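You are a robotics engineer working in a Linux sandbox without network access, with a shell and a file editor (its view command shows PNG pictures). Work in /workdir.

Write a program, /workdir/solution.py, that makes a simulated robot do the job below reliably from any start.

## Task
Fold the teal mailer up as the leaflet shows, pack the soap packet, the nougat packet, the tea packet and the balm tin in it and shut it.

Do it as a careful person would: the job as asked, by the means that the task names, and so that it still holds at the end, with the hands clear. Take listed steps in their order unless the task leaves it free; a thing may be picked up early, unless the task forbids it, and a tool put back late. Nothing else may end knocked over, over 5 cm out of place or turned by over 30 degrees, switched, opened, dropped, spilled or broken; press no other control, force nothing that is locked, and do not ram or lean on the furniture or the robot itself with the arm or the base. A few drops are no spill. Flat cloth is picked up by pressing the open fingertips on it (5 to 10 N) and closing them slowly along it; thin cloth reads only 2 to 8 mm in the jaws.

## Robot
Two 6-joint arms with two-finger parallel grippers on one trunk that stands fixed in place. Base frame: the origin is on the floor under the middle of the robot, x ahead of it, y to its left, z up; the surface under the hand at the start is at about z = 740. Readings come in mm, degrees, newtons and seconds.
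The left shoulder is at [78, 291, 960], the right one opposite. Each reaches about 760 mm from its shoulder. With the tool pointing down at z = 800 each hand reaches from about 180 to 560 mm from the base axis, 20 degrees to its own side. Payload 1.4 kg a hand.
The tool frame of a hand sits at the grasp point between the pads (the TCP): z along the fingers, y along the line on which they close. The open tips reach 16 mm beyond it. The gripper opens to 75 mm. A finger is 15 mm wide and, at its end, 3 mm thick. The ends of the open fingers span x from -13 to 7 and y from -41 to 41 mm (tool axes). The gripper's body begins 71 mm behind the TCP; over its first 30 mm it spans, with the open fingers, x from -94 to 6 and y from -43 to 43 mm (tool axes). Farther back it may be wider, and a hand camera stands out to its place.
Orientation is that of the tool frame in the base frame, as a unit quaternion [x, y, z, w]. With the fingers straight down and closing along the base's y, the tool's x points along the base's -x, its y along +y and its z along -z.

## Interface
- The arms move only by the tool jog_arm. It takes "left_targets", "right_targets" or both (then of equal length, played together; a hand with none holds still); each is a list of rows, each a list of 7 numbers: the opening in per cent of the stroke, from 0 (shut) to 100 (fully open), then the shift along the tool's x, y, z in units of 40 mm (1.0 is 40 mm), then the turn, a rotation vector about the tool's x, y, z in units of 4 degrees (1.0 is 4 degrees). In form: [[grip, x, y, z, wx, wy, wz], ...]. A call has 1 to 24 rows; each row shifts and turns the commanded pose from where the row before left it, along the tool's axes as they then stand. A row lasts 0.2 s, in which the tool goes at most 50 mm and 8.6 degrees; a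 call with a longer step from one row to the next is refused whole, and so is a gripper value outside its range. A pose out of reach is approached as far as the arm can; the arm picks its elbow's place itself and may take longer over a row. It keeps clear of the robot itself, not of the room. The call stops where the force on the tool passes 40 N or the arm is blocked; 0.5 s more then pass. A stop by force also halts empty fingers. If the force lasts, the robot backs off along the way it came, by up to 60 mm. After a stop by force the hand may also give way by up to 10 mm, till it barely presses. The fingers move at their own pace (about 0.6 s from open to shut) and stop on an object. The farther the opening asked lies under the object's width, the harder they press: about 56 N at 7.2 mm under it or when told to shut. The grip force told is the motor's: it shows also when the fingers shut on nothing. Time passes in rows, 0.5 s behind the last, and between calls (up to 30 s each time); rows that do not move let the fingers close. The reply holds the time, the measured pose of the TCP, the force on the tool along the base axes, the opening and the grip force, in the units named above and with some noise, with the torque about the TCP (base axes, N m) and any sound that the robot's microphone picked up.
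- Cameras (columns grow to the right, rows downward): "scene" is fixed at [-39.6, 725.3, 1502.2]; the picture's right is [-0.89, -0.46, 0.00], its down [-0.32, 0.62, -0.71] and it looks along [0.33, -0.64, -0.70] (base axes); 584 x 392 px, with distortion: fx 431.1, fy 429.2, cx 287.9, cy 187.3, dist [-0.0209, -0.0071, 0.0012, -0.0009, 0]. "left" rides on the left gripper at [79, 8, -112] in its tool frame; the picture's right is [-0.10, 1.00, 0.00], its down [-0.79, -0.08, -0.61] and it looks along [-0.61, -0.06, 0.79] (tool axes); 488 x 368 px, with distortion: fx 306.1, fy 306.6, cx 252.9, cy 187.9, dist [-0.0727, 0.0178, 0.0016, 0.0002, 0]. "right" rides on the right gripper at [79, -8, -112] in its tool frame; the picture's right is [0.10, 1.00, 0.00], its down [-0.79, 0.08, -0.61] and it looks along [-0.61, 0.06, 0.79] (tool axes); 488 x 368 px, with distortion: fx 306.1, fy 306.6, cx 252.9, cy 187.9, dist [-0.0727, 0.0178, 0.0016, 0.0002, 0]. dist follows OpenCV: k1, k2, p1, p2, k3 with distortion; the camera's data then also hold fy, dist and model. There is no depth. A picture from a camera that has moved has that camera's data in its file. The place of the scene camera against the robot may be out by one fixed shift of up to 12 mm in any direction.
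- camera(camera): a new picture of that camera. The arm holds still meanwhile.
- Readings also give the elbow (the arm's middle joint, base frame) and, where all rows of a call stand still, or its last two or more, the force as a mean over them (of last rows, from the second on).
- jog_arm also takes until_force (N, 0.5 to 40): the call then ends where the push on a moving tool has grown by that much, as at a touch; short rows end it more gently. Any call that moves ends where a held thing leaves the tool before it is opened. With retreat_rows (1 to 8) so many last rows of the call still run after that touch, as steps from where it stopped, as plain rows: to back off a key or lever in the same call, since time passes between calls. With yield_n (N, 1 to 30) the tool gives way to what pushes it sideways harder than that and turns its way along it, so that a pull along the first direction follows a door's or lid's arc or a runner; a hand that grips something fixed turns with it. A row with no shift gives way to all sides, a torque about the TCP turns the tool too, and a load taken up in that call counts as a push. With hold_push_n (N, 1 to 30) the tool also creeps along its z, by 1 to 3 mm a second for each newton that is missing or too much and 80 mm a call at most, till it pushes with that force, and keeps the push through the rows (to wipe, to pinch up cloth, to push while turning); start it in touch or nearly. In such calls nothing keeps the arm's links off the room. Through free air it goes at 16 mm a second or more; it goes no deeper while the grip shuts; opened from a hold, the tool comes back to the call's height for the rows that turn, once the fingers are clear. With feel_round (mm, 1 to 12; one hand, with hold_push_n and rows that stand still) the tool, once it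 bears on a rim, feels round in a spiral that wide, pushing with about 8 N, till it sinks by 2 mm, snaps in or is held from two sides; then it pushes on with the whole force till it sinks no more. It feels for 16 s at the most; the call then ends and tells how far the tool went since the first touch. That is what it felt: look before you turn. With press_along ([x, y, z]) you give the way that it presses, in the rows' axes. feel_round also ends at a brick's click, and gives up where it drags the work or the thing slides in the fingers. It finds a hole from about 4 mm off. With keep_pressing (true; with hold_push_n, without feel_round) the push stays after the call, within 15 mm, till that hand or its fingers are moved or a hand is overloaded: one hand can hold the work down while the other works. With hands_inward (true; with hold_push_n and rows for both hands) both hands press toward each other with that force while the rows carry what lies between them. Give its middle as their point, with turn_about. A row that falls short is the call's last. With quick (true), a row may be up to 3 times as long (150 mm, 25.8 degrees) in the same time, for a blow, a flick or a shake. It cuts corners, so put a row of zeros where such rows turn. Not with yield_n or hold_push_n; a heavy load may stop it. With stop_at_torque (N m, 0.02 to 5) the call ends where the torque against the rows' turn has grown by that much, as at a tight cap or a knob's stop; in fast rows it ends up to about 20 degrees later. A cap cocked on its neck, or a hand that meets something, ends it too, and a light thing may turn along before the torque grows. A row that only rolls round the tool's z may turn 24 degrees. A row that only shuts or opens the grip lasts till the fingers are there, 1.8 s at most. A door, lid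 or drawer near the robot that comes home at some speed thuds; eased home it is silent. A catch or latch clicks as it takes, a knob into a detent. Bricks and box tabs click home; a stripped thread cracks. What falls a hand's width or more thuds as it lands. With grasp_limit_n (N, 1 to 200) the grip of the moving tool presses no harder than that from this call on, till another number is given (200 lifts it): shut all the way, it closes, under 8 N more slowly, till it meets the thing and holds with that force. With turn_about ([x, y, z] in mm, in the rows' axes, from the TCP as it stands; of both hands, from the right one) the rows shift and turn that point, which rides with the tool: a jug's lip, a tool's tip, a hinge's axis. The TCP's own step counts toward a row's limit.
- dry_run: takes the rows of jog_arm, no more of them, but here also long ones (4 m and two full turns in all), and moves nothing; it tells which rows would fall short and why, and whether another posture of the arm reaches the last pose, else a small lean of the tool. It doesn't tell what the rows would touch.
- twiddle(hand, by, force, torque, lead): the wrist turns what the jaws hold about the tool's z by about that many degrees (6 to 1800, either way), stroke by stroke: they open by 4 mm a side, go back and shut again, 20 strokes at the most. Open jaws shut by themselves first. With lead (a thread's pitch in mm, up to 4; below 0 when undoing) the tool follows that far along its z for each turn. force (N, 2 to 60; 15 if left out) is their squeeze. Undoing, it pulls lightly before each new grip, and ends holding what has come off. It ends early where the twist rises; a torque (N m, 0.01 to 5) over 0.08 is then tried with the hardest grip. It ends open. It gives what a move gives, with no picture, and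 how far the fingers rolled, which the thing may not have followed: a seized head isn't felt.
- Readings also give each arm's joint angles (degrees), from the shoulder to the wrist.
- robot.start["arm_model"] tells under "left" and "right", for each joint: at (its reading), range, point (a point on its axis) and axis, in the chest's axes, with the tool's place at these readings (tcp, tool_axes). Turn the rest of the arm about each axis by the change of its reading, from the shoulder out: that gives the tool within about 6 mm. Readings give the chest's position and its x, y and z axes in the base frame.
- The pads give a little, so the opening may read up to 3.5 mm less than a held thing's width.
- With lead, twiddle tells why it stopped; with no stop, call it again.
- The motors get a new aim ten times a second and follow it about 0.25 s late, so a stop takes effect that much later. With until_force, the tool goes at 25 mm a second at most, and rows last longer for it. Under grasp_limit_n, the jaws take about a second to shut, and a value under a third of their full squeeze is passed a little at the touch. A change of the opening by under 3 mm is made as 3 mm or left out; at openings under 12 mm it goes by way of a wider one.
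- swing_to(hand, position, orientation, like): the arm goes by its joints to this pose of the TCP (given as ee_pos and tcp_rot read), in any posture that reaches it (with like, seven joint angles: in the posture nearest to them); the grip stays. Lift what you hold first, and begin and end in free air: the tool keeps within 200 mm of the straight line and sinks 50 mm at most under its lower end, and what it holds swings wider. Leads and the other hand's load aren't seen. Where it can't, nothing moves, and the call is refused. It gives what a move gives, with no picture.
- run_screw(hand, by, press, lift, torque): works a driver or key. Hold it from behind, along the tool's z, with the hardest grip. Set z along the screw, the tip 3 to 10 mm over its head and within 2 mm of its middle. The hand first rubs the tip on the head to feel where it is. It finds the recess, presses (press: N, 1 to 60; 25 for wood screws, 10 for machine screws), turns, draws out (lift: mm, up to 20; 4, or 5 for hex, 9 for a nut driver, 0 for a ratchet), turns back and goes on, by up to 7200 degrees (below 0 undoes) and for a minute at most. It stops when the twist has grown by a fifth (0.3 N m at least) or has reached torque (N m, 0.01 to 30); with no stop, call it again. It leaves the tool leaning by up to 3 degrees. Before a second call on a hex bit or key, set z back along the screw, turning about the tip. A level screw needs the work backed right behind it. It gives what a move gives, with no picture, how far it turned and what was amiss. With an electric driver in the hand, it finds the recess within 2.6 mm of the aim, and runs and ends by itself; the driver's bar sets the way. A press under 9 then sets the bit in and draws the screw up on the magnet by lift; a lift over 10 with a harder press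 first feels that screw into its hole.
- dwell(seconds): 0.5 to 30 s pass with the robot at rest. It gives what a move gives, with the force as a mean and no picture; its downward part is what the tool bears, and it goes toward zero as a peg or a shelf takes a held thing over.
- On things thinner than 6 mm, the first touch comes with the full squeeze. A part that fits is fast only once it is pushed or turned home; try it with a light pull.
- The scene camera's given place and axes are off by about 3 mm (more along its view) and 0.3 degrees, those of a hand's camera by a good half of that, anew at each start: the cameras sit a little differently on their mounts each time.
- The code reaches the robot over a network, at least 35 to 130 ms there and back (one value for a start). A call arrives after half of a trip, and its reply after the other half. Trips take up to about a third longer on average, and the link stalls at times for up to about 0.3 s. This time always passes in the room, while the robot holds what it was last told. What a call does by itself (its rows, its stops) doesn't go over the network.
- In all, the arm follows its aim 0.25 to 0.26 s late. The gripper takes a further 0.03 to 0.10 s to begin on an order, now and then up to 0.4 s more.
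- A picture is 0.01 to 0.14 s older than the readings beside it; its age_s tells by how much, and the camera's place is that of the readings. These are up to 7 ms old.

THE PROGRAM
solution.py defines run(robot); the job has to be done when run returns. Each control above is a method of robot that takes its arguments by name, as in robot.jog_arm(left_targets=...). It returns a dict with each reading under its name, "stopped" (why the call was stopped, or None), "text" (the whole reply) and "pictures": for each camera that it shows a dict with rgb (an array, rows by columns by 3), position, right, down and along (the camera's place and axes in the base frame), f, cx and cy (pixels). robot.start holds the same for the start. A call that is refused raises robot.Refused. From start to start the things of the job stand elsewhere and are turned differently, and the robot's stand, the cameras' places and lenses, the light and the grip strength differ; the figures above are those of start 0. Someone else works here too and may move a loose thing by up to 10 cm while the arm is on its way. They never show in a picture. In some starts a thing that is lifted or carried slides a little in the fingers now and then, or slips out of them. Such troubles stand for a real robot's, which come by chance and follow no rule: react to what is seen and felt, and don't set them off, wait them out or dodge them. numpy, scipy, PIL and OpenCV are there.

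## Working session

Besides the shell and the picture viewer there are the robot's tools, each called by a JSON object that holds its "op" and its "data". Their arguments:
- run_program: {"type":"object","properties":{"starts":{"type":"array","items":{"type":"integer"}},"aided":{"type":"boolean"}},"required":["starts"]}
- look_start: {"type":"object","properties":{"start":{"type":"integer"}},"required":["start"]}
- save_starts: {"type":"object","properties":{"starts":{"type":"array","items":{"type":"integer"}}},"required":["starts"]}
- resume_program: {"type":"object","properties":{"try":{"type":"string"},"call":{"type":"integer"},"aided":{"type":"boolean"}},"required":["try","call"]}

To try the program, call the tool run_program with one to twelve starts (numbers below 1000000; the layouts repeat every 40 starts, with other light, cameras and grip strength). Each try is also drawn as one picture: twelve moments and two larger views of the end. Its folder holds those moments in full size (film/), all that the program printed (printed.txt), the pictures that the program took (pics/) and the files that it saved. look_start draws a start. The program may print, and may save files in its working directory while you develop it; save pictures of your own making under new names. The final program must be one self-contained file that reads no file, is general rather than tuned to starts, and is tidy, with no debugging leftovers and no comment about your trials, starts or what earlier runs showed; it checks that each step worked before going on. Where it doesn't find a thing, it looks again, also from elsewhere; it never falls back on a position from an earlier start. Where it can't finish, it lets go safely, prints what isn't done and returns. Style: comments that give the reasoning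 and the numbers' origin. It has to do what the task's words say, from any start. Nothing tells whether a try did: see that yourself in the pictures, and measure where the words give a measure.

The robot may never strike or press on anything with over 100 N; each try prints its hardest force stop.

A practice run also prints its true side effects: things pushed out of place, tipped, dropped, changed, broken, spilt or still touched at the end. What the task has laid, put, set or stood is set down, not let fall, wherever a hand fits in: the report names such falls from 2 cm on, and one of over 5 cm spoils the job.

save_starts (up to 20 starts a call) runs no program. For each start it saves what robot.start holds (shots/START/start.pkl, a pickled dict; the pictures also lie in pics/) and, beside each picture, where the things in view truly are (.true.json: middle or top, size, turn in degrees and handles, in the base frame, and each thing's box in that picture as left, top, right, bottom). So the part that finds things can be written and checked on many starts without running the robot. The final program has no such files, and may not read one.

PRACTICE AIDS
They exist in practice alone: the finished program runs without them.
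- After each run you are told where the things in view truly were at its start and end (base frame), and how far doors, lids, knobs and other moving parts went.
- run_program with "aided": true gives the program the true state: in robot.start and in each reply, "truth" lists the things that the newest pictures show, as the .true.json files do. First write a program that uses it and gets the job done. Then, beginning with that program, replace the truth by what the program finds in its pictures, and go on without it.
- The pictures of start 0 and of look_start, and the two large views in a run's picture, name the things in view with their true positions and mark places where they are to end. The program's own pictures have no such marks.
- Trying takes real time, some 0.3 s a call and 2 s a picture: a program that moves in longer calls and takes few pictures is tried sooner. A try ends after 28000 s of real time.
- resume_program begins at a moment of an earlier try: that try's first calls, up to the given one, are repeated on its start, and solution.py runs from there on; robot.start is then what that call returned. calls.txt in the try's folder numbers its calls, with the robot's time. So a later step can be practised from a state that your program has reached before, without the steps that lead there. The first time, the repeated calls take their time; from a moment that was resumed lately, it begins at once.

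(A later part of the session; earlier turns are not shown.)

```bash
cd /workdir; cat src/g_walls.py
```

```text
BESIDE_LID = (115, 45, 232), hand_down(180, 35, 180)


def rolled_hand(roll, pitch=0.0, toward=180.0):
    """Jaws along the box's x and the gripper's back to the lid; the fingertips are pitched toward
    the lid, which keeps the body off it, and then swung by `roll` toward the middle of the box."""
    return rz(toward - 180) @ ry(roll) @ hand_down(90, pitch, 90)


class Builder(Folder):
    """The steps done with the front wall toward the robot. Each hand works on its own side;
    figures are given for the right one and mirrored for the left."""

    def take_lid(self, hand):
        """Grip the standing lid by its top and draw it upright, wherever it leaned before."""
        rig, rot = self.rig, hand_down(180, 45, 180)
        grasp = self.own(hand, apply(panel_poses(self.angles)["lid"], (35, 216, 0)), rot)
        rig.travel({hand: self.own(hand, *BESIDE_LID)}, {hand: STROKE})
        rig.move(hand, grasp @ pose((0, 0, -60)), grasp, pace=15)
        rig.grip(hand, 0)
        note('gripped', rig.gap(hand))
        if rig.gap(hand) < 1:
            raise Trouble("the jaws missed the lid")
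        rig.move(hand, self.own(hand, (35, 58, 160), rot), pace=12)
        note('upright')

    def leave_lid(self, hand):
        rig = self.rig
        rig.grip(hand, STROKE)
        rig.move(hand, rig.aim[hand] @ pose((0, 0, -60)), self.own(hand, *BESIDE_LID), pace=20)
        note('put')

    def carry(self, hand, goal, lift=35.0):
        """Lift the blank by its standing lid and set it down at `goal`."""
        rig, start = self.rig, self.box
        self.take_lid(hand)
        grasp = inv(start) @ rig.aim[hand]
        # It is turned before it goes forward, so that its side wall swings clear of the leaflet.
        way = [pose(blend(start, goal, moved)[:3, 3] + UP * lift, blend(start, goal, turned)[:3, :3]) @ grasp
               for moved, turned in ((0, 0), (0, 0.33), (0.35, 0.67), (1, 1))]
        rig.move(hand, *way, pace=12, spin=4)
        rig.settle(hand, way[-1])
        self.box = goal
        note('carried')
        rig.move(hand, shifted(rig.aim[hand], UP * -lift), pace=8)
        self.leave_lid(hand)

    def stand_by(self, hand, rot, opening):
        """Turn the hand where it can't touch the standing lid."""
        self.rig.travel({hand: self.own(hand, (200, -70, 150), rot)}, {hand: opening})

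    def pin(self, hand, point=(0, 1), gap=44.0, pitch=42.0, tilt=0.0, heading=178.0):
        """Press the floor down from the side. Two spread fingertips also keep it from turning."""
        rot, (x, y) = rx(tilt) @ hand_down(heading, pitch, heading), point
        self.stand_by(hand, rot, gap)
        self.rig.move(hand, self.own(hand, (x + 60, -12, 100), rot), self.own(hand, (x + 10, y / 2, 50), rot))
        self.press(hand, self.own(hand, (x, y, CARD + 5), rot), 28)
        note('pin', self.tip(hand), self.rig.force(hand))

    def pin_upright(self, hand):
        """Press the floor down from above, clear of a raised side wall."""
        rot = rolled_hand(10, 30)
        self.stand_by(hand, rot, 0)
        self.rig.move(hand, self.own(hand, (10, -30, 125), rot), self.own(hand, (10, -5, 45), rot))
        self.press(hand, self.own(hand, (10, 0, CARD + 4), rot), 18)
        note('pin', self.tip(hand), self.rig.force(hand))

    def unpin(self, hand):
        rig = self.rig
        rig.play({hand: [rig.aim[hand]] * 2})
        rig.move(hand, *(shifted(rig.aim[hand], self.way(hand, by)) for by in ((10, -5, 50), (40, -15, 95), (170, -50, 120))),
                 pace=30)

    def front_wall(self, hand, bend=140.0):
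        rig, x, gap = self.rig, 18, 30
        front = Crease(x, -56.4, 90, 58.2)

        def mark(point, lean):
            return self.own(hand, point, rx(lean) @ hand_down(180, 42, 180), gap / 2)

        scoop = [mark((x, -126, 50), 30), mark((x, -124, 18), 33), mark((x, -122, 10), 35), mark((x, -103, 10), 35)]
        sweep = [(mark(front.arc(47, a), 40), self.way(hand, front.normal(a))) for a in np.linspace(24, bend, 15)]
        self.pin(other(hand), (22, 20), 0, 47, 10, 180)
        rig.travel({hand: scoop[0]}, {hand: gap})
        rig.move(hand, scoop[1], pace=20)
        rig.move(hand, *scoop[2:], pace=5)
        note('under', self.tip(hand, -rig.arms[hand].side * gap / 2))
        push, _ = rig.drive(hand, sweep, 1.5, 10, -rig.arms[hand].side * gap / 2)
        note("held")
        rig.robot.dwell(seconds=8)
        rig.back_off(hand, [p for p, _ in sweep[-3:-9:-2]] + [mark((x + 20, -95, 90), 30)], push)
        self.unpin(other(hand))
        note('off')

    def ear(self, hand, end, bend=140.0):
        """Swing the ear of the back (end = 1) or front wall (-1) into the box, and tell whether it went.
        It is pushed low at first, or its wall would lean in and the ear would jam on the card below."""
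        rig = self.rig

        def mark(radius, angle, behind):
            x = radius * cosd(angle) + behind * sind(angle)
            y = behind * cosd(angle) - radius * sind(angle)
            toward = np.interp(angle, (0, 90, 140), (154, 152, 142) if end > 0 else (160, 155, 155))
            return self.own(hand, (95 + x, end * (57 + y), np.interp(angle, (30, 100), (20, 32))),
                            rolled_hand(52, 0, toward))

        start = [mark(75, 0, 28 if end > 0 else 45), mark(39, 0, 33 if end > 0 else 30)]
        sweep = [(mark(39, a, np.interp(a, (100, 140), (9, 5))), self.way(hand, (-sind(a), -end * cosd(a), 0)))
                 for a in np.linspace(0, bend, 11)]
        rig.travel({hand: shifted(start[0], UP * 50)}, {hand: 0})
        rig.move(hand, *start, pace=20)
        push, share = rig.drive(hand, sweep, 0.5, 5)
        note("held", round(share, 2))
        rig.robot.dwell(seconds=4)
        back = [sweep[max(round(share * len(sweep)) - i, 0)][0] for i in (3, 5)]
        rig.back_off(hand, back + [shifted(back[-1], self.way(hand, (60, 0, 50)))], push)
        note('off')
        return share > 0.8

    def prise_side(self, hand):
        side = 1 if hand == RIGHT else -1
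        return self.prise(hand, [Crease(163 * side, 3, 90 + 90 * side, 54)], (25, 18, 32))

    def square(self, hand):
        """Lay the fingers' slanted backs on the level tops of two ears and draw them together. That holds the
        mailer down, and the long walls at 85 to 90 degrees: at less an ear is in the way of a side wall's top,
        at more a wall's corner. Left to themselves they stand at 85, and a millimetre makes a degree."""
        rig, rot = self.rig, hand_down(0, 41, 180)
        above = self.own(hand, (80, 0, 76), rot)
        self.stand_by(hand, rot, STROKE)
        rig.move(hand, self.own(hand, (80, -5, 125), rot), above)
        rig.settle(hand, above, most=10)
        self.press(hand, shifted(rig.aim[hand], UP * -13), 10)
        note('square', self.tip(hand))
        for gap in (STROKE, 68, 68):
            # The two walls sway together, and the soft arm would go along.
            back = self.way(hand, (0, np.clip(-self.tip(hand)[1], -6, 6), 0))
            rig.play({hand: [shifted(rig.aim[hand], back)] * 3}, {hand: gap}, {hand: [-20 * UP]})
            note('square', self.tip(hand))
            if abs(self.tip(hand)[1]) > 12 or self.tip(hand)[2] < 30:
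                raise Trouble("the fingers slid off the ears")

    def free_outer(self, hand):
        """Bend both ears far in: once the long walls stand, ears that gape hold the outer wall down."""
        rig, rot = self.rig, hand_down(178, 36, 178)
        self.stand_by(hand, rot, 62)
        rig.move(hand, self.own(hand, (150, 0, 115), rot), self.own(hand, (148, 0, 46), rot), pace=20)
        rig.move(hand, self.own(hand, (126, 0, 41), rot), pace=6)
        rig.play({hand: [rig.aim[hand]] * 3}, {hand: [52, 43, 34]})
        inside = self.own(hand, (48, 0, 33), rot)
        rig.move(hand, self.own(hand, (105, 0, 36), rot), inside, pace=6)
        rig.settle(hand, inside, most=10)
        note('ears in', self.tip(hand))
        rig.play({hand: [rig.aim[hand]] * 16}, {hand: [42, 50, 58, 66]})
        note('spread', self.tip(hand))
        rig.move(hand, self.own(hand, (55, 0, 80), rot), self.own(hand, (100, -20, 140), rot), pace=10)
        note('off')

    def side_pose(self, hand, x, z, gap, roll):
        """The hand astride a side wall, with its outer fingertip at x, z."""
        return self.own(hand, (x, -10, z), rolled_hand(roll, 32), -gap / 2)

    def side_path(self, hand, keys, pace, push=(0, 0, 0)):
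        keys = np.array(keys, float)
        rows = [keys[0]]
        for a, b in zip(keys, keys[1:]):
            count = int(np.ceil(np.abs(b - a).max() / pace))
            rows += [a + (b - a) * (i + 1) / count for i in range(count)]
        self.rig.play({hand: [self.side_pose(hand, *row) for row in rows]}, {hand: [row[2] for row in rows]},
                      {hand: [self.way(hand, push)]})
        note('   ', keys[-1], self.tip(hand, self.rig.arms[hand].side * self.rig.gap(hand) / 2).round(), self.rig.gap(hand))

    def outer_wall(self, hand):
        """Get under the prised inner wall, and stand the outer wall up by it. The steeper the inner wall
        is, and the more often it has slipped off the finger, the farther in that has to go."""
        radius = 104 - min(0.6 * max(self.angles[hand + " inner"] - 20, 0) + 5 * self.misses, 18)
        self.rig.travel({hand: self.side_pose(hand, 236, 60, 0, 54)}, {hand: 0})
        self.side_path(hand, [(236, 60, 0, 54), (234, 14, 0, 54)], 15)
        self.side_path(hand, [(234, 14, 0, 54), (230, 5, 0, 54), (102 + radius, 5, 0, 54)], 5)
        # Along this arc the flap doesn't slide on the finger, and the lowest crease has the most leverage.
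        arc = [(101 + radius * cosd(a), radius * sind(a), 0, 54) for a in np.linspace(3, 100, 10)]
        self.side_path(hand, arc, 8)
        self.side_path(hand, arc[:-5:-1] + [(190, 70, 0, 54)], 15)

    def crease_top(self, hand, outer=33.0, short=4.5):
        """The wall's top is a strip 7 mm wide between two creases, and a push would bend only the prised
        one. So the jaws clamp that one flat and turn about the other."""
        rig = self.rig
        axis = np.array([98.3 + 58 * cosd(outer), -10, CARD / 2 + 58 * sind(outer)])

        def mark(angle):
            return self.own(hand, axis + short * ry(-outer - angle)[:, 0], rolled_hand(90 - outer - angle, 32))

        start = shifted(mark(18), self.way(hand, 70 * ry(-outer - 24)[:, 0]))
        rig.travel({hand: start}, {hand: 50})
        rig.move(hand, mark(18), pace=12)
        rig.settle(hand, mark(18), most=10)
        lead = rig.aim[hand][:3, 3] - mark(18)[:3, 3]
        rig.play({hand: [rig.aim[hand]] * 7}, {hand: 0}, grasp_limit_n=30)
        note('clamped', rig.gap(hand), self.tip(hand))
        if rig.gap(hand) < CARD / 2:
            raise Trouble("the jaws missed a side wall")
        rig.move(hand, *(shifted(mark(a), lead) for a in np.linspace(18, 97, 18)), spin=5)
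        rig.robot.dwell(seconds=25)
        note('turned', rig.gap(hand), self.tip(hand))
        rig.move(hand, *(mark(a) for a in np.linspace(97, 58, 8)))
        rig.grip(hand, 30, grasp_limit_n=200)
        rig.move(hand, shifted(mark(64), self.way(hand, 70 * ry(-outer - 64)[:, 0])), pace=20)
        note('off')

    def inner_wall(self, hand):
        """Roll the inner wall over the ears and pinch it against the outer wall."""
        rig = self.rig
        rig.travel({hand: self.side_pose(hand, 215, 95, 36, 40)}, {hand: 36})
        self.side_path(hand, [(215, 95, 36, 40), (200, 36, 36, 54), (175, 33, 36, 54)], 15)
        # The upper finger pushes, on a path that would slide it toward the wall's free edge:
        # its friction then straightens the inner crease and leaves the bend to the other.
        keys = [(156, 39, 36, 54), (134, 48, 36, 52), (115, 52, 36, 45), (102, 54, 36, 30), (102, 49, 36, 15),
                (102, 40, 33, 5), (101, 28, 29, 0), (101, 17, 27, 0)]
        rig.track(hand, [(self.side_pose(hand, *key), key[2]) for key in keys])
        note('down', self.tip(hand, rig.arms[hand].side * rig.gap(hand) / 2))
        # The tabs jam on the floor unless the inner finger lifts them, which a small roll does.
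        for roll in (0, 4, 8):
            rig.play({hand: [self.side_pose(hand, 100, 16, 10, roll)] * (3 if roll else 6)}, {hand: 0})
            note('pinched', roll, rig.gap(hand), self.tip(hand))
            if rig.gap(hand) < 12.5:
                break

    def draw_tabs(self, hand):
        """A light pinch sliding down the wall draws the tabs into their slots. True if they click."""
        rig, clicks = self.rig, self.rig.clicks
        self.side_path(hand, [(101.5, 16, 13, 0), (101.5, 30, 13, 0)], 5)
        rig.play({hand: [self.side_pose(hand, 100, 30, 10, -1)] * 4}, {hand: 0})
        note('again', rig.gap(hand))
        rig.play({hand: [rig.aim[hand]] * 3}, grasp_limit_n=4)
        rows = [self.side_pose(hand, 100, z, 10, roll) for z, roll in zip(np.linspace(29, 11, 12), (0, -2, -2, 0) * 3)]
        rig.play({hand: rows}, pushes={hand: [(0, 0, -f) for f in (2, 4, 6)]})
        note('slid', self.tip(hand), rig.gap(hand))
        rig.play({hand: [self.side_pose(hand, 100, 14, 10, 0)] * 2}, grasp_limit_n=200)
        return rig.clicks > clicks

    def leave_wall(self, hand):
        self.rig.play({hand: [self.rig.aim[hand]] * 4}, {hand: [13, 16, 22, 30]})
        self.rise(hand, 60)
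        note('off')

    def seat(self, hand):
        """Press a side wall's top with the fingers' backs: its tabs click home, and the box is held."""
        rig, rot = self.rig, hand_down(3, 41, 183)
        self.stand_by(hand, rot, 45)
        rig.move(hand, self.own(hand, (130, 0, 90), rot), self.own(hand, (75, 0, 85), rot), pace=20)
        self.press(hand, self.own(hand, (75, 0, 66), rot), 16)
        note('seat', self.tip(hand))

    def lift_off(self, hand):
        rig = self.rig
        rot, (x, y, _) = self.box[:3, :3].T @ rig.aim[hand][:3, :3], apply(inv(self.box) @ rig.aim[hand], (0, 0, TIP))
        rig.play({hand: [rig.aim[hand]] * 2})
        rig.move(hand, self.at((x, y - 10, 125), rot), self.at((-200 * rig.arms[hand].side, -70, 150), rot), pace=30)
```

```bash
cd /workdir; cat src/b_arm.py src/f_fold.py
```

```text
# -------------------------------------------------------------------- arms

JOINTS = [0, 1, 3, 4, 5, 6]     # the third of the seven listed joints is a fixed dummy
TIP = 16.0                      # the fingertips reach this far beyond the TCP
STROKE = 75.0
# Degrees by which each joint yields per N m of gravity load without its motor
# noticing, and rough link masses (kg) for that load; both fitted to camera measurements.
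SAG = np.array([0.0, 0.06, 0.12, 0.7, 0.5, 0.0])
MASSES = (1.2, 1.0, 0.45, 0.4, 0.9)
# The motors hold their aim like springs (N m per radian, from force against lag).
STIFFNESS = np.array([80.0, 80.0, 80.0, 11.0, 10.0, 10.0])
FLEX = 0.6                      # mm a newton by which links and gears give unseen by the motors
# Corners of the gripper's body and the hand camera (tool frame).
HULL = np.array([(x, y, z) for x in (-94, 6) for y in (-43, 43) for z in (-71, -101)] + [(95, 0, -112)]
                + [(-44 + x, y, -170) for x, y in ((34, 0), (-34, 0), (0, 34), (0, -34))], float)
# The robot's own collision check, as dry_run shows it: balls on the hand (x, y, z, radius) keep out of the
# plate that carries the arms (its front, side and top) and out of each arm's foot (its radius and top).
BALLS = np.array([(x, y * side, z, radius) for side in (-1, 1) for x, y, z, radius in (
    (-78, 28, -84, 23), (-10, 39, -53, 39), (91, 13, -119, 17), (-8, 34, -6, 31), (-80, 47, -60, 30), (-44, 0, -170, 34))], float)
PLATE, FOOT = np.array([150.0, 422.0, 851.0]), np.array([48.0, 985.0])


def jog_rows(poses, opening):
    """The rows that lead from each commanded pose to the next, in the robot's units."""
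    steps = [inv(a) @ b for a, b in zip(poses, poses[1:])]
    grip = float(np.clip(100 * opening / STROKE, 0, 100))
    return [[grip, *(s[:3, 3] / 40).tolist(), *(rotvec(s[:3, :3]) / 4).tolist()] for s in steps]


class Arm:
    """Kinematics of one arm, with the joint offsets that separate its readings from the truth."""

    def __init__(self, start, hand):
        model = start["arm_model"][hand]
        chest = np.array(start["chest position"], float)
        self.hand = hand
        self.side = 1 if hand == LEFT else -1
        self.rest = np.array(model["at"], float)[JOINTS]
        self.low, self.high = np.array(model["range"], float)[JOINTS].T
        self.points = np.array(model["point"], float)[JOINTS] + chest
        self.axes = np.array([unit(a) for a in np.array(model["axis"])[JOINTS]])
        tool = Rotation.from_matrix(np.array(model["tool_axes"]).T).as_matrix()
        self.tool = pose(np.array(model["tcp"]) + chest, tool)
        self.offsets = np.zeros(6)
        self.mount = np.eye(4)      # error of the camera's seat on the hand

    def chain(self, q):
        """Tool pose, and a point and the axis of each joint, at joint angles q."""
        rot, shift = np.eye(3), np.zeros(3)
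        points, axes = np.empty((6, 3)), np.empty((6, 3))
        for i in range(6):
            points[i], axes[i] = rot @ self.points[i] + shift, rot @ self.axes[i]
            rot = rot @ turn(self.axes[i], q[i] - self.rest[i])
            shift = points[i] - rot @ self.points[i]
        return pose(shift, rot) @ self.tool, points, axes

    def forward(self, q):
        return self.chain(q)[0]

    def solve(self, target, q):
        """Joint angles nearest to q for a tool pose, and the miss in mm (1 degree counts 3.5 mm)."""
        q = np.array(q, float)
        for _ in range(40):
            tool, points, axes = self.chain(q)
            spin = np.radians(rotvec(target[:3, :3] @ tool[:3, :3].T))
            miss = np.r_[target[:3, 3] - tool[:3, 3], 200 * spin]
            if np.linalg.norm(miss) < 0.05:
                break
            jac = np.vstack([np.cross(axes, tool[:3, 3] - points).T, 200 * axes.T])
            step = np.degrees(np.linalg.solve(jac.T @ jac + 25 * np.eye(6), jac.T @ miss))
            q = np.clip(q + step * min(1, 20 / np.abs(step).max()), self.low, self.high)
        return q, np.linalg.norm(miss)

    def sag(self, q):
        tool, points, axes = self.chain(q)
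        centres = [(points[1] + points[2]) / 2, (points[2] + points[3]) / 2, points[3], points[4],
                   apply(tool, (-40, 0, -110))]
        torque = np.zeros(6)
        for centre, mass, carried_by in zip(centres, MASSES, (2, 3, 3, 4, 6)):
            moment = np.cross(centre - points[:carried_by], (0, 0, -9.81e-3 * mass))
            torque[:carried_by] += (moment * axes[:carried_by]).sum(1)
        return SAG * torque

    def error(self, q):
        """The rigid motion that takes the pose read at q to the true one."""
        return self.forward(q + self.offsets + self.sag(q)) @ inv(self.forward(q))

    def give(self, q, push):
        """Degrees by which the joints lag their aim while the tool exerts `push`: a force in the
        base frame, at the fingertips or at the place along the jaws' line that a fourth number gives."""
        tool, points, axes = self.chain(q)
        at = apply(tool, (0, push[3] if len(push) > 3 else 0, TIP))
        torque = np.cross(axes, at - points) @ push[:3] / 1000
        return np.degrees(torque / STIFFNESS)

    def yielding(self, q, way, jaw=0.0):
        """By how much (mm, base frame) the fingertip lags its aim for each newton that it pushes this way."""
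        tip = (0, jaw, TIP)
        return apply(self.forward(q + self.give(q, (*way, jaw))), tip) - apply(self.forward(q), tip) + FLEX * way

    def command_for(self, target, q, push=None):
        """The pose to ask for so that the tool truly comes to `target` and pushes there with the
        force `push`; the joint angles asked; the miss."""
        bias = self.offsets + self.sag(q)
        true_q, miss = self.solve(target, q + bias)
        q = true_q - self.offsets - self.sag(true_q - bias)
        if push is not None:
            q = q + self.give(q, push)
        return self.forward(q), q, miss

    def posture(self, target):
        """Joint angles for a true pose, whatever the arm's present ones; None if out of reach."""
        bearing = np.degrees(np.arctan2(target[1, 3] - self.points[0, 1], target[0, 3] - self.points[0, 0]))
        for roll in (0, -80, 80):
            _, q, miss = self.command_for(target, np.array([-bearing, 40, 85, 45, 90, roll]))
            if miss < 0.5:
                return q
        return None

    def clearance(self, command):
        """How far (mm) the hand is from the robot's body."""
        x, y, z = apply(command, BALLS[:, :3]).T
        beyond = (np.c_[x, np.abs(y), z] - PLATE, np.c_[np.hypot(x - self.points[0, 0], y - self.points[0, 1]), z] - FOOT)
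        return min((np.linalg.norm(np.maximum(b, 0), axis=1) - BALLS[:, 3]).min() for b in beyond)

    def margin(self, q):
        """Degrees left to the nearest joint limit. The elbow is straight at 14, not at its limit."""
        return min((q - self.low).min(), (self.high - q).min(), q[2] - 24)


class Rig:
    """The robot's controls in terms of true tool poses."""

    carrying = False
    clicks = 0
    stop = ""       # why the last move was stopped

    def __init__(self, robot):
        self.robot = robot
        self.reading = robot.start
        self.arms = {h: Arm(robot.start, h) for h in HANDS}
        self.command = {h: self.read_pose(h) for h in HANDS}
        self.opening = {h: self.reading[h + "_opening"] for h in HANDS}
        self.aim = {h: self.where(h) for h in HANDS}

    def read_pose(self, hand):
        rot = Rotation.from_quat(self.reading[hand + "_tcp_rot"]).as_matrix()
        return pose(self.reading[hand + "_ee_pos"], rot)

    def joints(self, hand):
        return np.array(self.reading[hand + "_joint angles"], float)[JOINTS]

    def where(self, hand):
        return self.arms[hand].error(self.joints(hand)) @ self.read_pose(hand)

    def force(self, hand):
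        return np.array(self.reading[hand + "_force"], float)

    def gap(self, hand):
        return self.reading[hand + "_opening"]

    @staticmethod
    def steps(first, waypoints, pace=40.0, spin=7.5):
        """One pose a row along straight legs; a row may take 50 mm and 8.6 degrees at the most."""
        rows = []
        for point in waypoints:
            distance, angle = apart(first, point)
            count = max(1, int(np.ceil(max(distance / pace, angle / spin) - 1e-6)))
            rows += [blend(first, point, (i + 1) / count) for i in range(count)]
            first = point
        return rows

    def trace(self, hand, rows, q=None, pushes=None, room=8.0):
        """Commands and joint angles for true poses, or None where the arm can't follow them."""
        arm = self.arms[hand]
        q = self.joints(hand) if q is None else q
        commands, angles = [], []
        for i, row in enumerate(rows):
            command, q, miss = arm.command_for(row, q, None if pushes is None else pushes[min(i, len(pushes) - 1)])
            if miss > 0.5 or arm.margin(q) < 0.5 or arm.clearance(command) < room:
                return None
            commands.append(command)
            angles.append(q)
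        return commands, angles

    def play(self, paths, openings=None, pushes=None, **options):
        """Run true poses, one a row, for one hand or both. False if the call was stopped."""
        count = max(len(p) for p in paths.values())
        plan = {}
        for hand, path in paths.items():
            path = list(path) + [path[-1]] * (count - len(path))
            traced = self.trace(hand, path, pushes=(pushes or {}).get(hand), room=-6)
            if traced is None:
                raise Trouble(f"the {hand} arm can't reach where it has to go")
            gaps = list(np.atleast_1d((openings or {}).get(hand, self.opening[hand])))
            plan[hand] = list(zip(path, traced[0], gaps + [gaps[-1]] * (count - len(gaps))))
        done = 0
        while done < count:
            rows, ends, command = {hand: [] for hand in plan}, [], dict(self.command)
            for i in range(done, count):
                # A change of push moves the command too, which can make a row longer than allowed.
                parts = max(len(self.steps(command[h], [plan[h][i][1]], 49, 8.4)) for h in plan)
                if len(ends) + parts > 24:
                    break
                ends += [i] * parts
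                for hand in plan:
                    marks = [blend(command[hand], plan[hand][i][1], k / parts) for k in range(parts + 1)]
                    rows[hand] += jog_rows(marks, plan[hand][i][2])
                    command[hand] = marks[-1]
            try:
                self.reading = self.robot.jog_arm(**{h + "_targets": r for h, r in rows.items()}, **options)
            except self.robot.Refused as refusal:
                raise Trouble(f"a move was refused: {refusal}") from None
            self.clicks += sum(line.count("click") for line in self.reading["text"].splitlines() if "heard" in line)
            done = ends[-1] + 1
            for hand in plan:
                self.aim[hand], self.command[hand], self.opening[hand] = plan[hand][done - 1]
            self.stop = why = self.reading["stopped"] or ""
            if why or "out of reach" in self.reading["text"]:
                # A springy flap that touches both fingers and gives way counts as a lost hold.
                row = re.search(r"row (\d+)", why)
                harmless = "left the tool" in why and not self.carrying
                # A stop sets the commands of both hands back to poses that aren't told.
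                for hand in sorted(HANDS, key=lambda h: h in plan):
                    if hand in plan or not harmless:
                        self.command[hand], self.aim[hand] = self.read_pose(hand), self.where(hand)
                    self.restate(hand)
                if not harmless:
                    return False
                if row:
                    done = max(ends[min(int(row[1]), len(ends)) - 1], ends[0] + (ends[0] < count - 1))
        return True

    def restate(self, hand):
        command = self.command[hand]
        with suppress(self.robot.Refused):
            self.reading = self.robot.swing_to(hand=hand, position=command[:3, 3].tolist(),
                                               orientation=Rotation.from_matrix(command[:3, :3]).as_quat().tolist(),
                                               like=list(self.reading[hand + "_joint angles"]))

    def move(self, hand, *waypoints, pace=40.0, spin=7.5, opening=None, **options):
        rows = self.steps(self.aim[hand], waypoints, pace, spin)
        return self.play({hand: rows}, None if opening is None else {hand: opening}, **options)

    def ease(self, hand, waypoints, pushes=None):
        """The least joint margin along these poses; -1 if the arm can't take them all."""
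        q = self.arms[hand].posture(waypoints[0])
        traced = None if q is None else self.trace(hand, waypoints, q, pushes)
        return -1 if traced is None else min(self.arms[hand].margin(q) for q in traced[1])

    def route(self, hand, goal):
        """Rows to a pose in free air. The position goes straight, but the turn follows the joints,
        since the shortest turn may lie beyond the wrist's range."""
        arm, start = self.arms[hand], self.aim[hand]
        first, last = self.joints(hand), arm.posture(goal)
        if last is None:
            raise Trouble(f"the {hand} arm can't reach where it has to go")
        count = int(max(np.abs(last - first).max() / 6.5, apart(start, goal)[0] / 36, apart(start, goal)[1] / 6.5)) + 1
        shares = np.arange(1, count + 1) / count
        swung = [arm.error(q) @ arm.forward(q) for q in first + shares[:, None] * (last - first)]
        straight = [pose(blend(start, goal, s)[:3, 3], t[:3, :3]) for s, t in zip(shares, swung)]
        swung = [shifted(t, (0, 0, max(0, s[2, 3] - t[2, 3]))) for s, t in zip(straight, swung)]
        # Close to the robot's body the way has to bow out.
        for bow in (0, 30, 60):
            for rows in (straight, swung):
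                rows = [shifted(row, (bow * min(1, 2 * sind(180 * s)), 0, 0)) for s, row in zip(shares, rows)]
                if self.trace(hand, rows, room=3) is not None:
                    return rows
        return swung

    def allows(self, hand, poses):
        """Whether the robot's own check, which knows the shape of its body, lets a hand travel
        to the first of these poses and go on through the others."""
        traced = self.trace(hand, self.route(hand, poses[0]) + poses[1:], room=0)
        if traced is None:
            return False
        commands = traced[0][::-1][::len(traced[0]) // 24 + 1][::-1]
        with suppress(self.robot.Refused):
            rows = jog_rows([self.command[hand], *commands], STROKE)
            return "fall short" not in self.robot.dry_run(**{hand + "_targets": rows})["text"]
        return False

    def travel(self, goals, openings=None):
        """Go to poses in free air. A row that falls a little short, close to the robot's body, does no harm."""
        for _ in range(3):
            if self.play({h: self.route(h, goal) for h, goal in goals.items()}, openings):
                return
            if self.stop:
                break
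        raise Trouble("an arm was stopped on its way")

    def settle(self, hand, target, rounds=2, most=25.0):
        """Make up for the lag that friction and load leave between the aim and the hand."""
        for _ in range(rounds):
            lag = apply(target, (0, 0, TIP)) - apply(self.where(hand), (0, 0, TIP))
            lead = self.aim[hand][:3, 3] + lag - target[:3, 3]
            if np.linalg.norm(lag) < 1.2 or np.linalg.norm(lead) > most:
                break
            self.play({hand: [shifted(self.aim[hand], lag)] * 2})

    def drive(self, hand, marks, force, most, jaw=0.0):
        """Go through close (pose, direction) marks against a flap that resists along those directions.
        The arm gives 2 to 11 mm a newton, so each step is led by the force that the last lag showed.
        Gives the last push, and the share of the marks that were reached."""
        arm, tip = self.arms[hand], (0, jaw, TIP)
        for reached, (mark, way) in enumerate(list(marks) + [marks[-1]]):
            for _ in range(5):
                push, target = force * way, shifted(mark, way * force * FLEX)
                if not self.play({hand: self.steps(self.aim[hand], [target], 12)}, pushes={hand: [(*push, jaw)]}):
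                    raise Trouble("a flap is stuck")
                soft = arm.yielding(self.joints(hand), way, jaw)
                lag = apply(target, tip) - apply(self.where(hand), tip)
                if DEBUG: note('d%.1f' % force, *lag.round().astype(int), end=' ')
                force = float(np.clip(force + lag @ soft / (soft @ soft + 2), 0, most))
                if lag @ way < 6:
                    break
            else:
                break
        return push, reached / len(marks)

    def track(self, hand, marks, most=45.0):
        """Go through close (pose, opening) marks under a load whose direction isn't known:
        the lag that is left at each mark is added to the lead of the next aim."""
        lead = np.zeros(3)
        for mark, opening in marks:
            for _ in range(4):
                # Should the flap slip away, the hand must not strike the table.
                lead[2] = max(lead[2], TABLE - 6 - apply(mark, (0, 0, TIP))[2])
                rows = self.steps(self.aim[hand], [shifted(mark, lead)], 8, 4)
                if not self.play({hand: rows}, {hand: np.linspace(self.opening[hand], opening, len(rows) + 1)[1:]}):
                    raise Trouble("a flap is stuck")
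                lag = apply(mark, (0, 0, TIP)) - apply(self.where(hand), (0, 0, TIP))
                if DEBUG: note('t', *lag.round().astype(int), end=' ')
                lead = lead + 0.9 * lag
                lead *= most / max(most, np.linalg.norm(lead))
                if np.linalg.norm(lag) < 4.5:
                    break
            if DEBUG: note('lead', lead.round())

    def back_off(self, hand, waypoints, push, pace=15.0):
        """Leave a loaded pose, dropping the push over the first rows."""
        rows = self.steps(self.aim[hand], waypoints, pace)
        self.play({hand: rows}, pushes={hand: [push * share for share in (0.75, 0.5, 0.25, 0)]})

    def grip(self, hand, opening, **options):
        return self.play({hand: [self.aim[hand]]}, {hand: opening}, **options)

    def picture(self, camera):
        view = View(self.robot.camera(camera=camera)["pictures"][camera], camera)
        if camera in HANDS:
            view.q, view.tool = self.joints(camera), self.read_pose(camera)
            view.seat = inv(view.tool) @ view.place
            view.place = self.where(camera) @ view.seat @ self.arms[camera].mount
            view.hide(self.where(camera), self.gap(camera))
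        return view

    def look(self, hand):
        """A hand's picture once the arm has come to rest, as a picture is older than the readings."""
        self.reading = self.robot.dwell(seconds=0.5)
        return self.picture(hand)
# ----------------------------------------------------------------- folding




def level(degrees):
    return np.array([cosd(degrees), sind(degrees), 0.0])


def other(hand):
    return RIGHT if hand == LEFT else LEFT


class Crease:
    """A point on a crease of the blank lying on the table, the direction from its flap to
    the panel that the flap folds onto, and the flap's length."""

    def __init__(self, x, y, inward, length):
        self.point, self.inward, self.length = np.array([x, y, 0.0]), inward, length

    def arc(self, radius, angle):
        """The point of the flap's underside at this radius when it is folded by `angle`."""
        across, out = level(self.inward), CARD / 2
        return (self.point + UP * out + radius * (UP * sind(angle) - across * cosd(angle))
                - out * (UP * cosd(angle) + across * sind(angle)))

    def normal(self, angle):
        """The direction in which the flap moves at that angle."""
        return UP * cosd(angle) + level(self.inward) * sind(angle)


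class Folder:
    """Hand movements on the mailer, given in its frame."""

    def __init__(self, rig):
        self.rig = rig
        self.box = np.eye(4)
        self.angles = dict.fromkeys(HINGES, 0.0)
        self.misses = 0         # tries at the present fold that didn't hold

    def at(self, point, rot, jaw=0.0):
        """The tool pose that puts the fingertips (or the one `jaw` mm along the tool's y) on a point."""
        return self.box @ pose(np.asarray(point, float) - rot @ (0, jaw, TIP), rot)

    def own(self, hand, point, rot, jaw=0.0):
        """The same for figures given for the right hand, mirrored across the box for the left."""
        if hand == RIGHT:
            return self.at(point, rot, jaw)
        return self.at(np.multiply(point, (-1, 1, 1)), rot * np.outer((-1, 1, 1), (1, -1, 1)), -jaw)

    def way(self, hand, direction):
        return self.box[:3, :3] @ np.multiply(direction, (1 if hand == RIGHT else -1, 1, 1))

    def tip(self, hand, jaw=0.0):
        return apply(inv(self.box) @ self.rig.where(hand), (0, jaw, TIP))

    def choose(self, hand, options, path_of):
        """The first of several ways to hold the hand that keeps well off the joints' limits, else the best.
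        Each gives poses and pushes, which have to be in reach even if the mailer slips 8 mm toward the robot."""
        scores = []
        for poses, pushes in map(path_of, options):
            scores.append(min(self.rig.ease(hand, [shifted(p, (x, 0, 0)) for p in poses], pushes) for x in (0, -8)))
            if scores[-1] > 12:
                break
        if max(scores) < 0:
            raise Trouble(f"the {hand} arm can't reach the mailer there")
        return options[int(np.argmax(scores))]

    def park(self, *hands, out=290.0, target=(410, 0, TABLE)):
        """Out of the other hand's way, with the camera on the middle of the table."""
        self.rig.travel({h: gaze((320, out * self.rig.arms[h].side, 1010), target) for h in hands},
                        {h: STROKE for h in hands})

    def stow(self, *hands):
        """Far out to the side, which leaves the whole middle to the other hand."""
        self.rig.travel({h: pose((310, 400 * self.rig.arms[h].side, 1000), hand_down(0, 12, 0)) for h in hands})

    def rise(self, hand, by=70.0):
        aim = self.rig.aim[hand]
        self.rig.play({hand: [aim] + self.rig.steps(aim, [shifted(aim, UP * by)], 25)})

    def press(self, hand, target, force, jaw=0.0):
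        """Come down on a pose from 12 mm above, slowly as the table is hard, and lean on it."""
        rig = self.rig
        rows = rig.steps(rig.aim[hand], [shifted(target, UP * 12)], 25)
        rows += rig.steps(rows[-1], [target], 4)
        pushes = [np.zeros(3)] * len(rows) + [(0, 0, -f, jaw) for f in np.linspace(3, force, 5)]
        rig.play({hand: rows + [target] * 6}, pushes={hand: pushes})

    def prise_path(self, crease, heading, pitch, inside=11.0):
        across = level(crease.inward)
        jaw = np.sign(hand_down(heading)[:, 1] @ across) / 2

        def rolled(angle, width):
            rot = turn(np.cross(UP, across), angle) @ hand_down(heading, pitch, heading)
            return self.at(crease.point + across * inside + UP * CARD, rot, jaw * width)

        return rolled, jaw

    def prise(self, hand, creases, pitches, roll=45.0):
        """Lift a flap off the table. No fingertip gets under flat card, so one finger presses beside
        the crease while the other squeezes the flap's edge, and the hand rolls about the first."""
        rig = self.rig
        flat, force = -2.5, 26.0        # the outer finger stands on the table, a card's thickness lower

        def path(option):
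            (rolled, jaw), width = self.prise_path(*option, 15), option[0].length + 11
            lean = (*(4 * self.box[:3, :3] @ level(option[0].inward) - force * UP), 1.1 * jaw * width)
            return ([shifted(rolled(flat, STROKE), UP * 60), rolled(flat, STROKE), *(rolled(a, width) for a in (flat, 20, roll)),
                     shifted(rolled(roll * 0.8, width), UP * 25), shifted(rolled(roll / 3, width), UP * 75)],
                    [0 * UP, -force * UP, lean, lean, lean, 0 * UP])

        option = self.choose(hand, [(c, c.inward + s, p) for p in pitches for c in creases for s in (90, -90)], path)
        crease, (rolled, jaw), inside = option[0], self.prise_path(*option), 11.0
        inward, width = self.box[:3, :3] @ level(crease.inward), crease.length + 11
        rig.travel({hand: shifted(rolled(flat, STROKE), UP * 60)}, {hand: STROKE})
        # The open jaws span a flap with 17 mm to spare, and the hand skids a few as it bears down.
        for _ in range(3):
            rolled = self.prise_path(*option, inside)[0]
            self.press(hand, rolled(flat, STROKE), force, 0.55 * jaw * STROKE)
            short = 11 - (self.tip(hand, jaw * STROKE) - crease.point) @ level(crease.inward)
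            note('  short', round(short, 1))
            if abs(short) < 2:
                break
            inside += short
        # The pressing finger slides under a squeeze of more than about 15 N. Should it do so under less,
        # the set widths keep it from crossing the crease before the flap is steep enough to stop it.
        lean = 4 * inward - force * UP
        rig.play({hand: [rolled(flat, g) for g in np.r_[np.linspace(STROKE, width, 4)[1:], [width] * 3]]},
                 {hand: crease.length + 1}, {hand: [(*lean, 0.6 * jaw * width)]}, grasp_limit_n=13)
        note('prise', option[0].point[:2], option[1:], 'caught', rig.gap(hand), rig.reading[hand + '_grasp_force'])
        width = min(width, max(crease.length, rig.gap(hand)))
        angles = np.r_[np.arange(flat, roll, 3), [roll] * 3]
        rig.play({hand: [rolled(a, width - 3 * a / roll) for a in angles]},
                 {hand: crease.length + 1 - 3.1 * np.searchsorted((12, 24, 36), angles)}, {hand: [(*lean, 1.1 * jaw * width)]})
        kept = rig.reading[hand + "_grasp_force"] > 4
        note('  kept', rig.gap(hand), rig.reading[hand + "_grasp_force"])
        rig.play({hand: [rolled(roll, width)] * 3}, {hand: STROKE},
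                 {hand: [(0, 0, -f, jaw * width) for f in (force, force / 2, 0)]}, grasp_limit_n=200)
        rig.move(hand, shifted(rolled(roll * 0.8, width), UP * 25), shifted(rolled(roll / 3, width), UP * 75), pace=20)
        note('  off')
        return kept

    def back_wall(self, hand, bend=142.0):
        """Scoop up the lid by the prised tuck and bend the back wall far over, while the other hand pins
        the floor. Both work on one line along the blank, or they would turn it."""
        rig, holder = self.rig, other(hand)
        back = Crease(0, 56.4, -90, 58)

        def mark(y, z, lean, x, swing):
            return self.own(hand, (x, y, z), rz(swing) @ hand_down(180, lean, -90))

        def pinned(x, swing):
            return self.own(hand, (x, -32, CARD + 2.5), rz(swing) @ hand_down(180, 54, 90))

        scoop = [(292, 64, 55), (292, 14, 55), (290, 4, 55), (262, 4, 55)]
        lift = [(y, z, 57) for y, z in ((258, 30), (245, 80), (205, 125), (160, 150), (115, 140), (88, 95))]
        angles = np.linspace(80, bend, 7)
        sweep = [(*back.arc(50, a)[1:], np.interp(a, (80, 120, 145), (55, 38, 30))) for a in angles]
        swings = (0, 10, -10, 20, -20, 30, -30)
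        x = float(np.clip((395 - self.box[0, 3]) / self.way(hand, (1, 0, 0))[0], -45, 45))
        swing = self.choose(hand, swings, lambda s: ([mark(*key, x, s) for key in scoop + lift + sweep], None))
        pin = pinned(x, self.choose(holder, swings, lambda s: ([pinned(x, s)] * 2, [0 * UP, -20 * UP])))
        scoop, lift, sweep = ([mark(*key, x, swing) for key in keys] for keys in (scoop, lift, sweep))
        note('back', round(x), swing)
        rig.travel({holder: shifted(pin, UP * 80), hand: scoop[0]}, {holder: 0, hand: 0})
        self.press(holder, pin, 20)
        rig.move(hand, scoop[1], pace=20)
        rig.move(hand, *scoop[2:], pace=5)
        note('under', self.tip(hand))
        rig.move(hand, *lift, pace=12)
        push, _ = rig.drive(hand, [(p, self.way(hand, back.normal(a))) for p, a in zip(sweep, angles)], 3, 8)
        rig.robot.dwell(seconds=17)
        rig.back_off(hand, sweep[-3::-2] + [mark(110, 75, 55, x, swing), mark(135, 205, 55, x + 40, swing)], push)
        self.rise(holder, 15)
        rig.move(holder, shifted(rig.aim[holder], self.box[:3, :3] @ (0, -90, 70)))
        note('off')

    def prise_front(self, hand):
        return self.prise(hand, [Crease(x, -56.4, 90, 58.2) for x in (45, -45, 70, -70, 25, -25)], (8, 15, 0, 22))

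    def prise_tuck(self, hand):
        return self.prise(hand, [Crease(x, 224.3, -90, 51.5) for x in (0, 25, -25, 48, -48)], (0, 8, 15, 22, -15))
```

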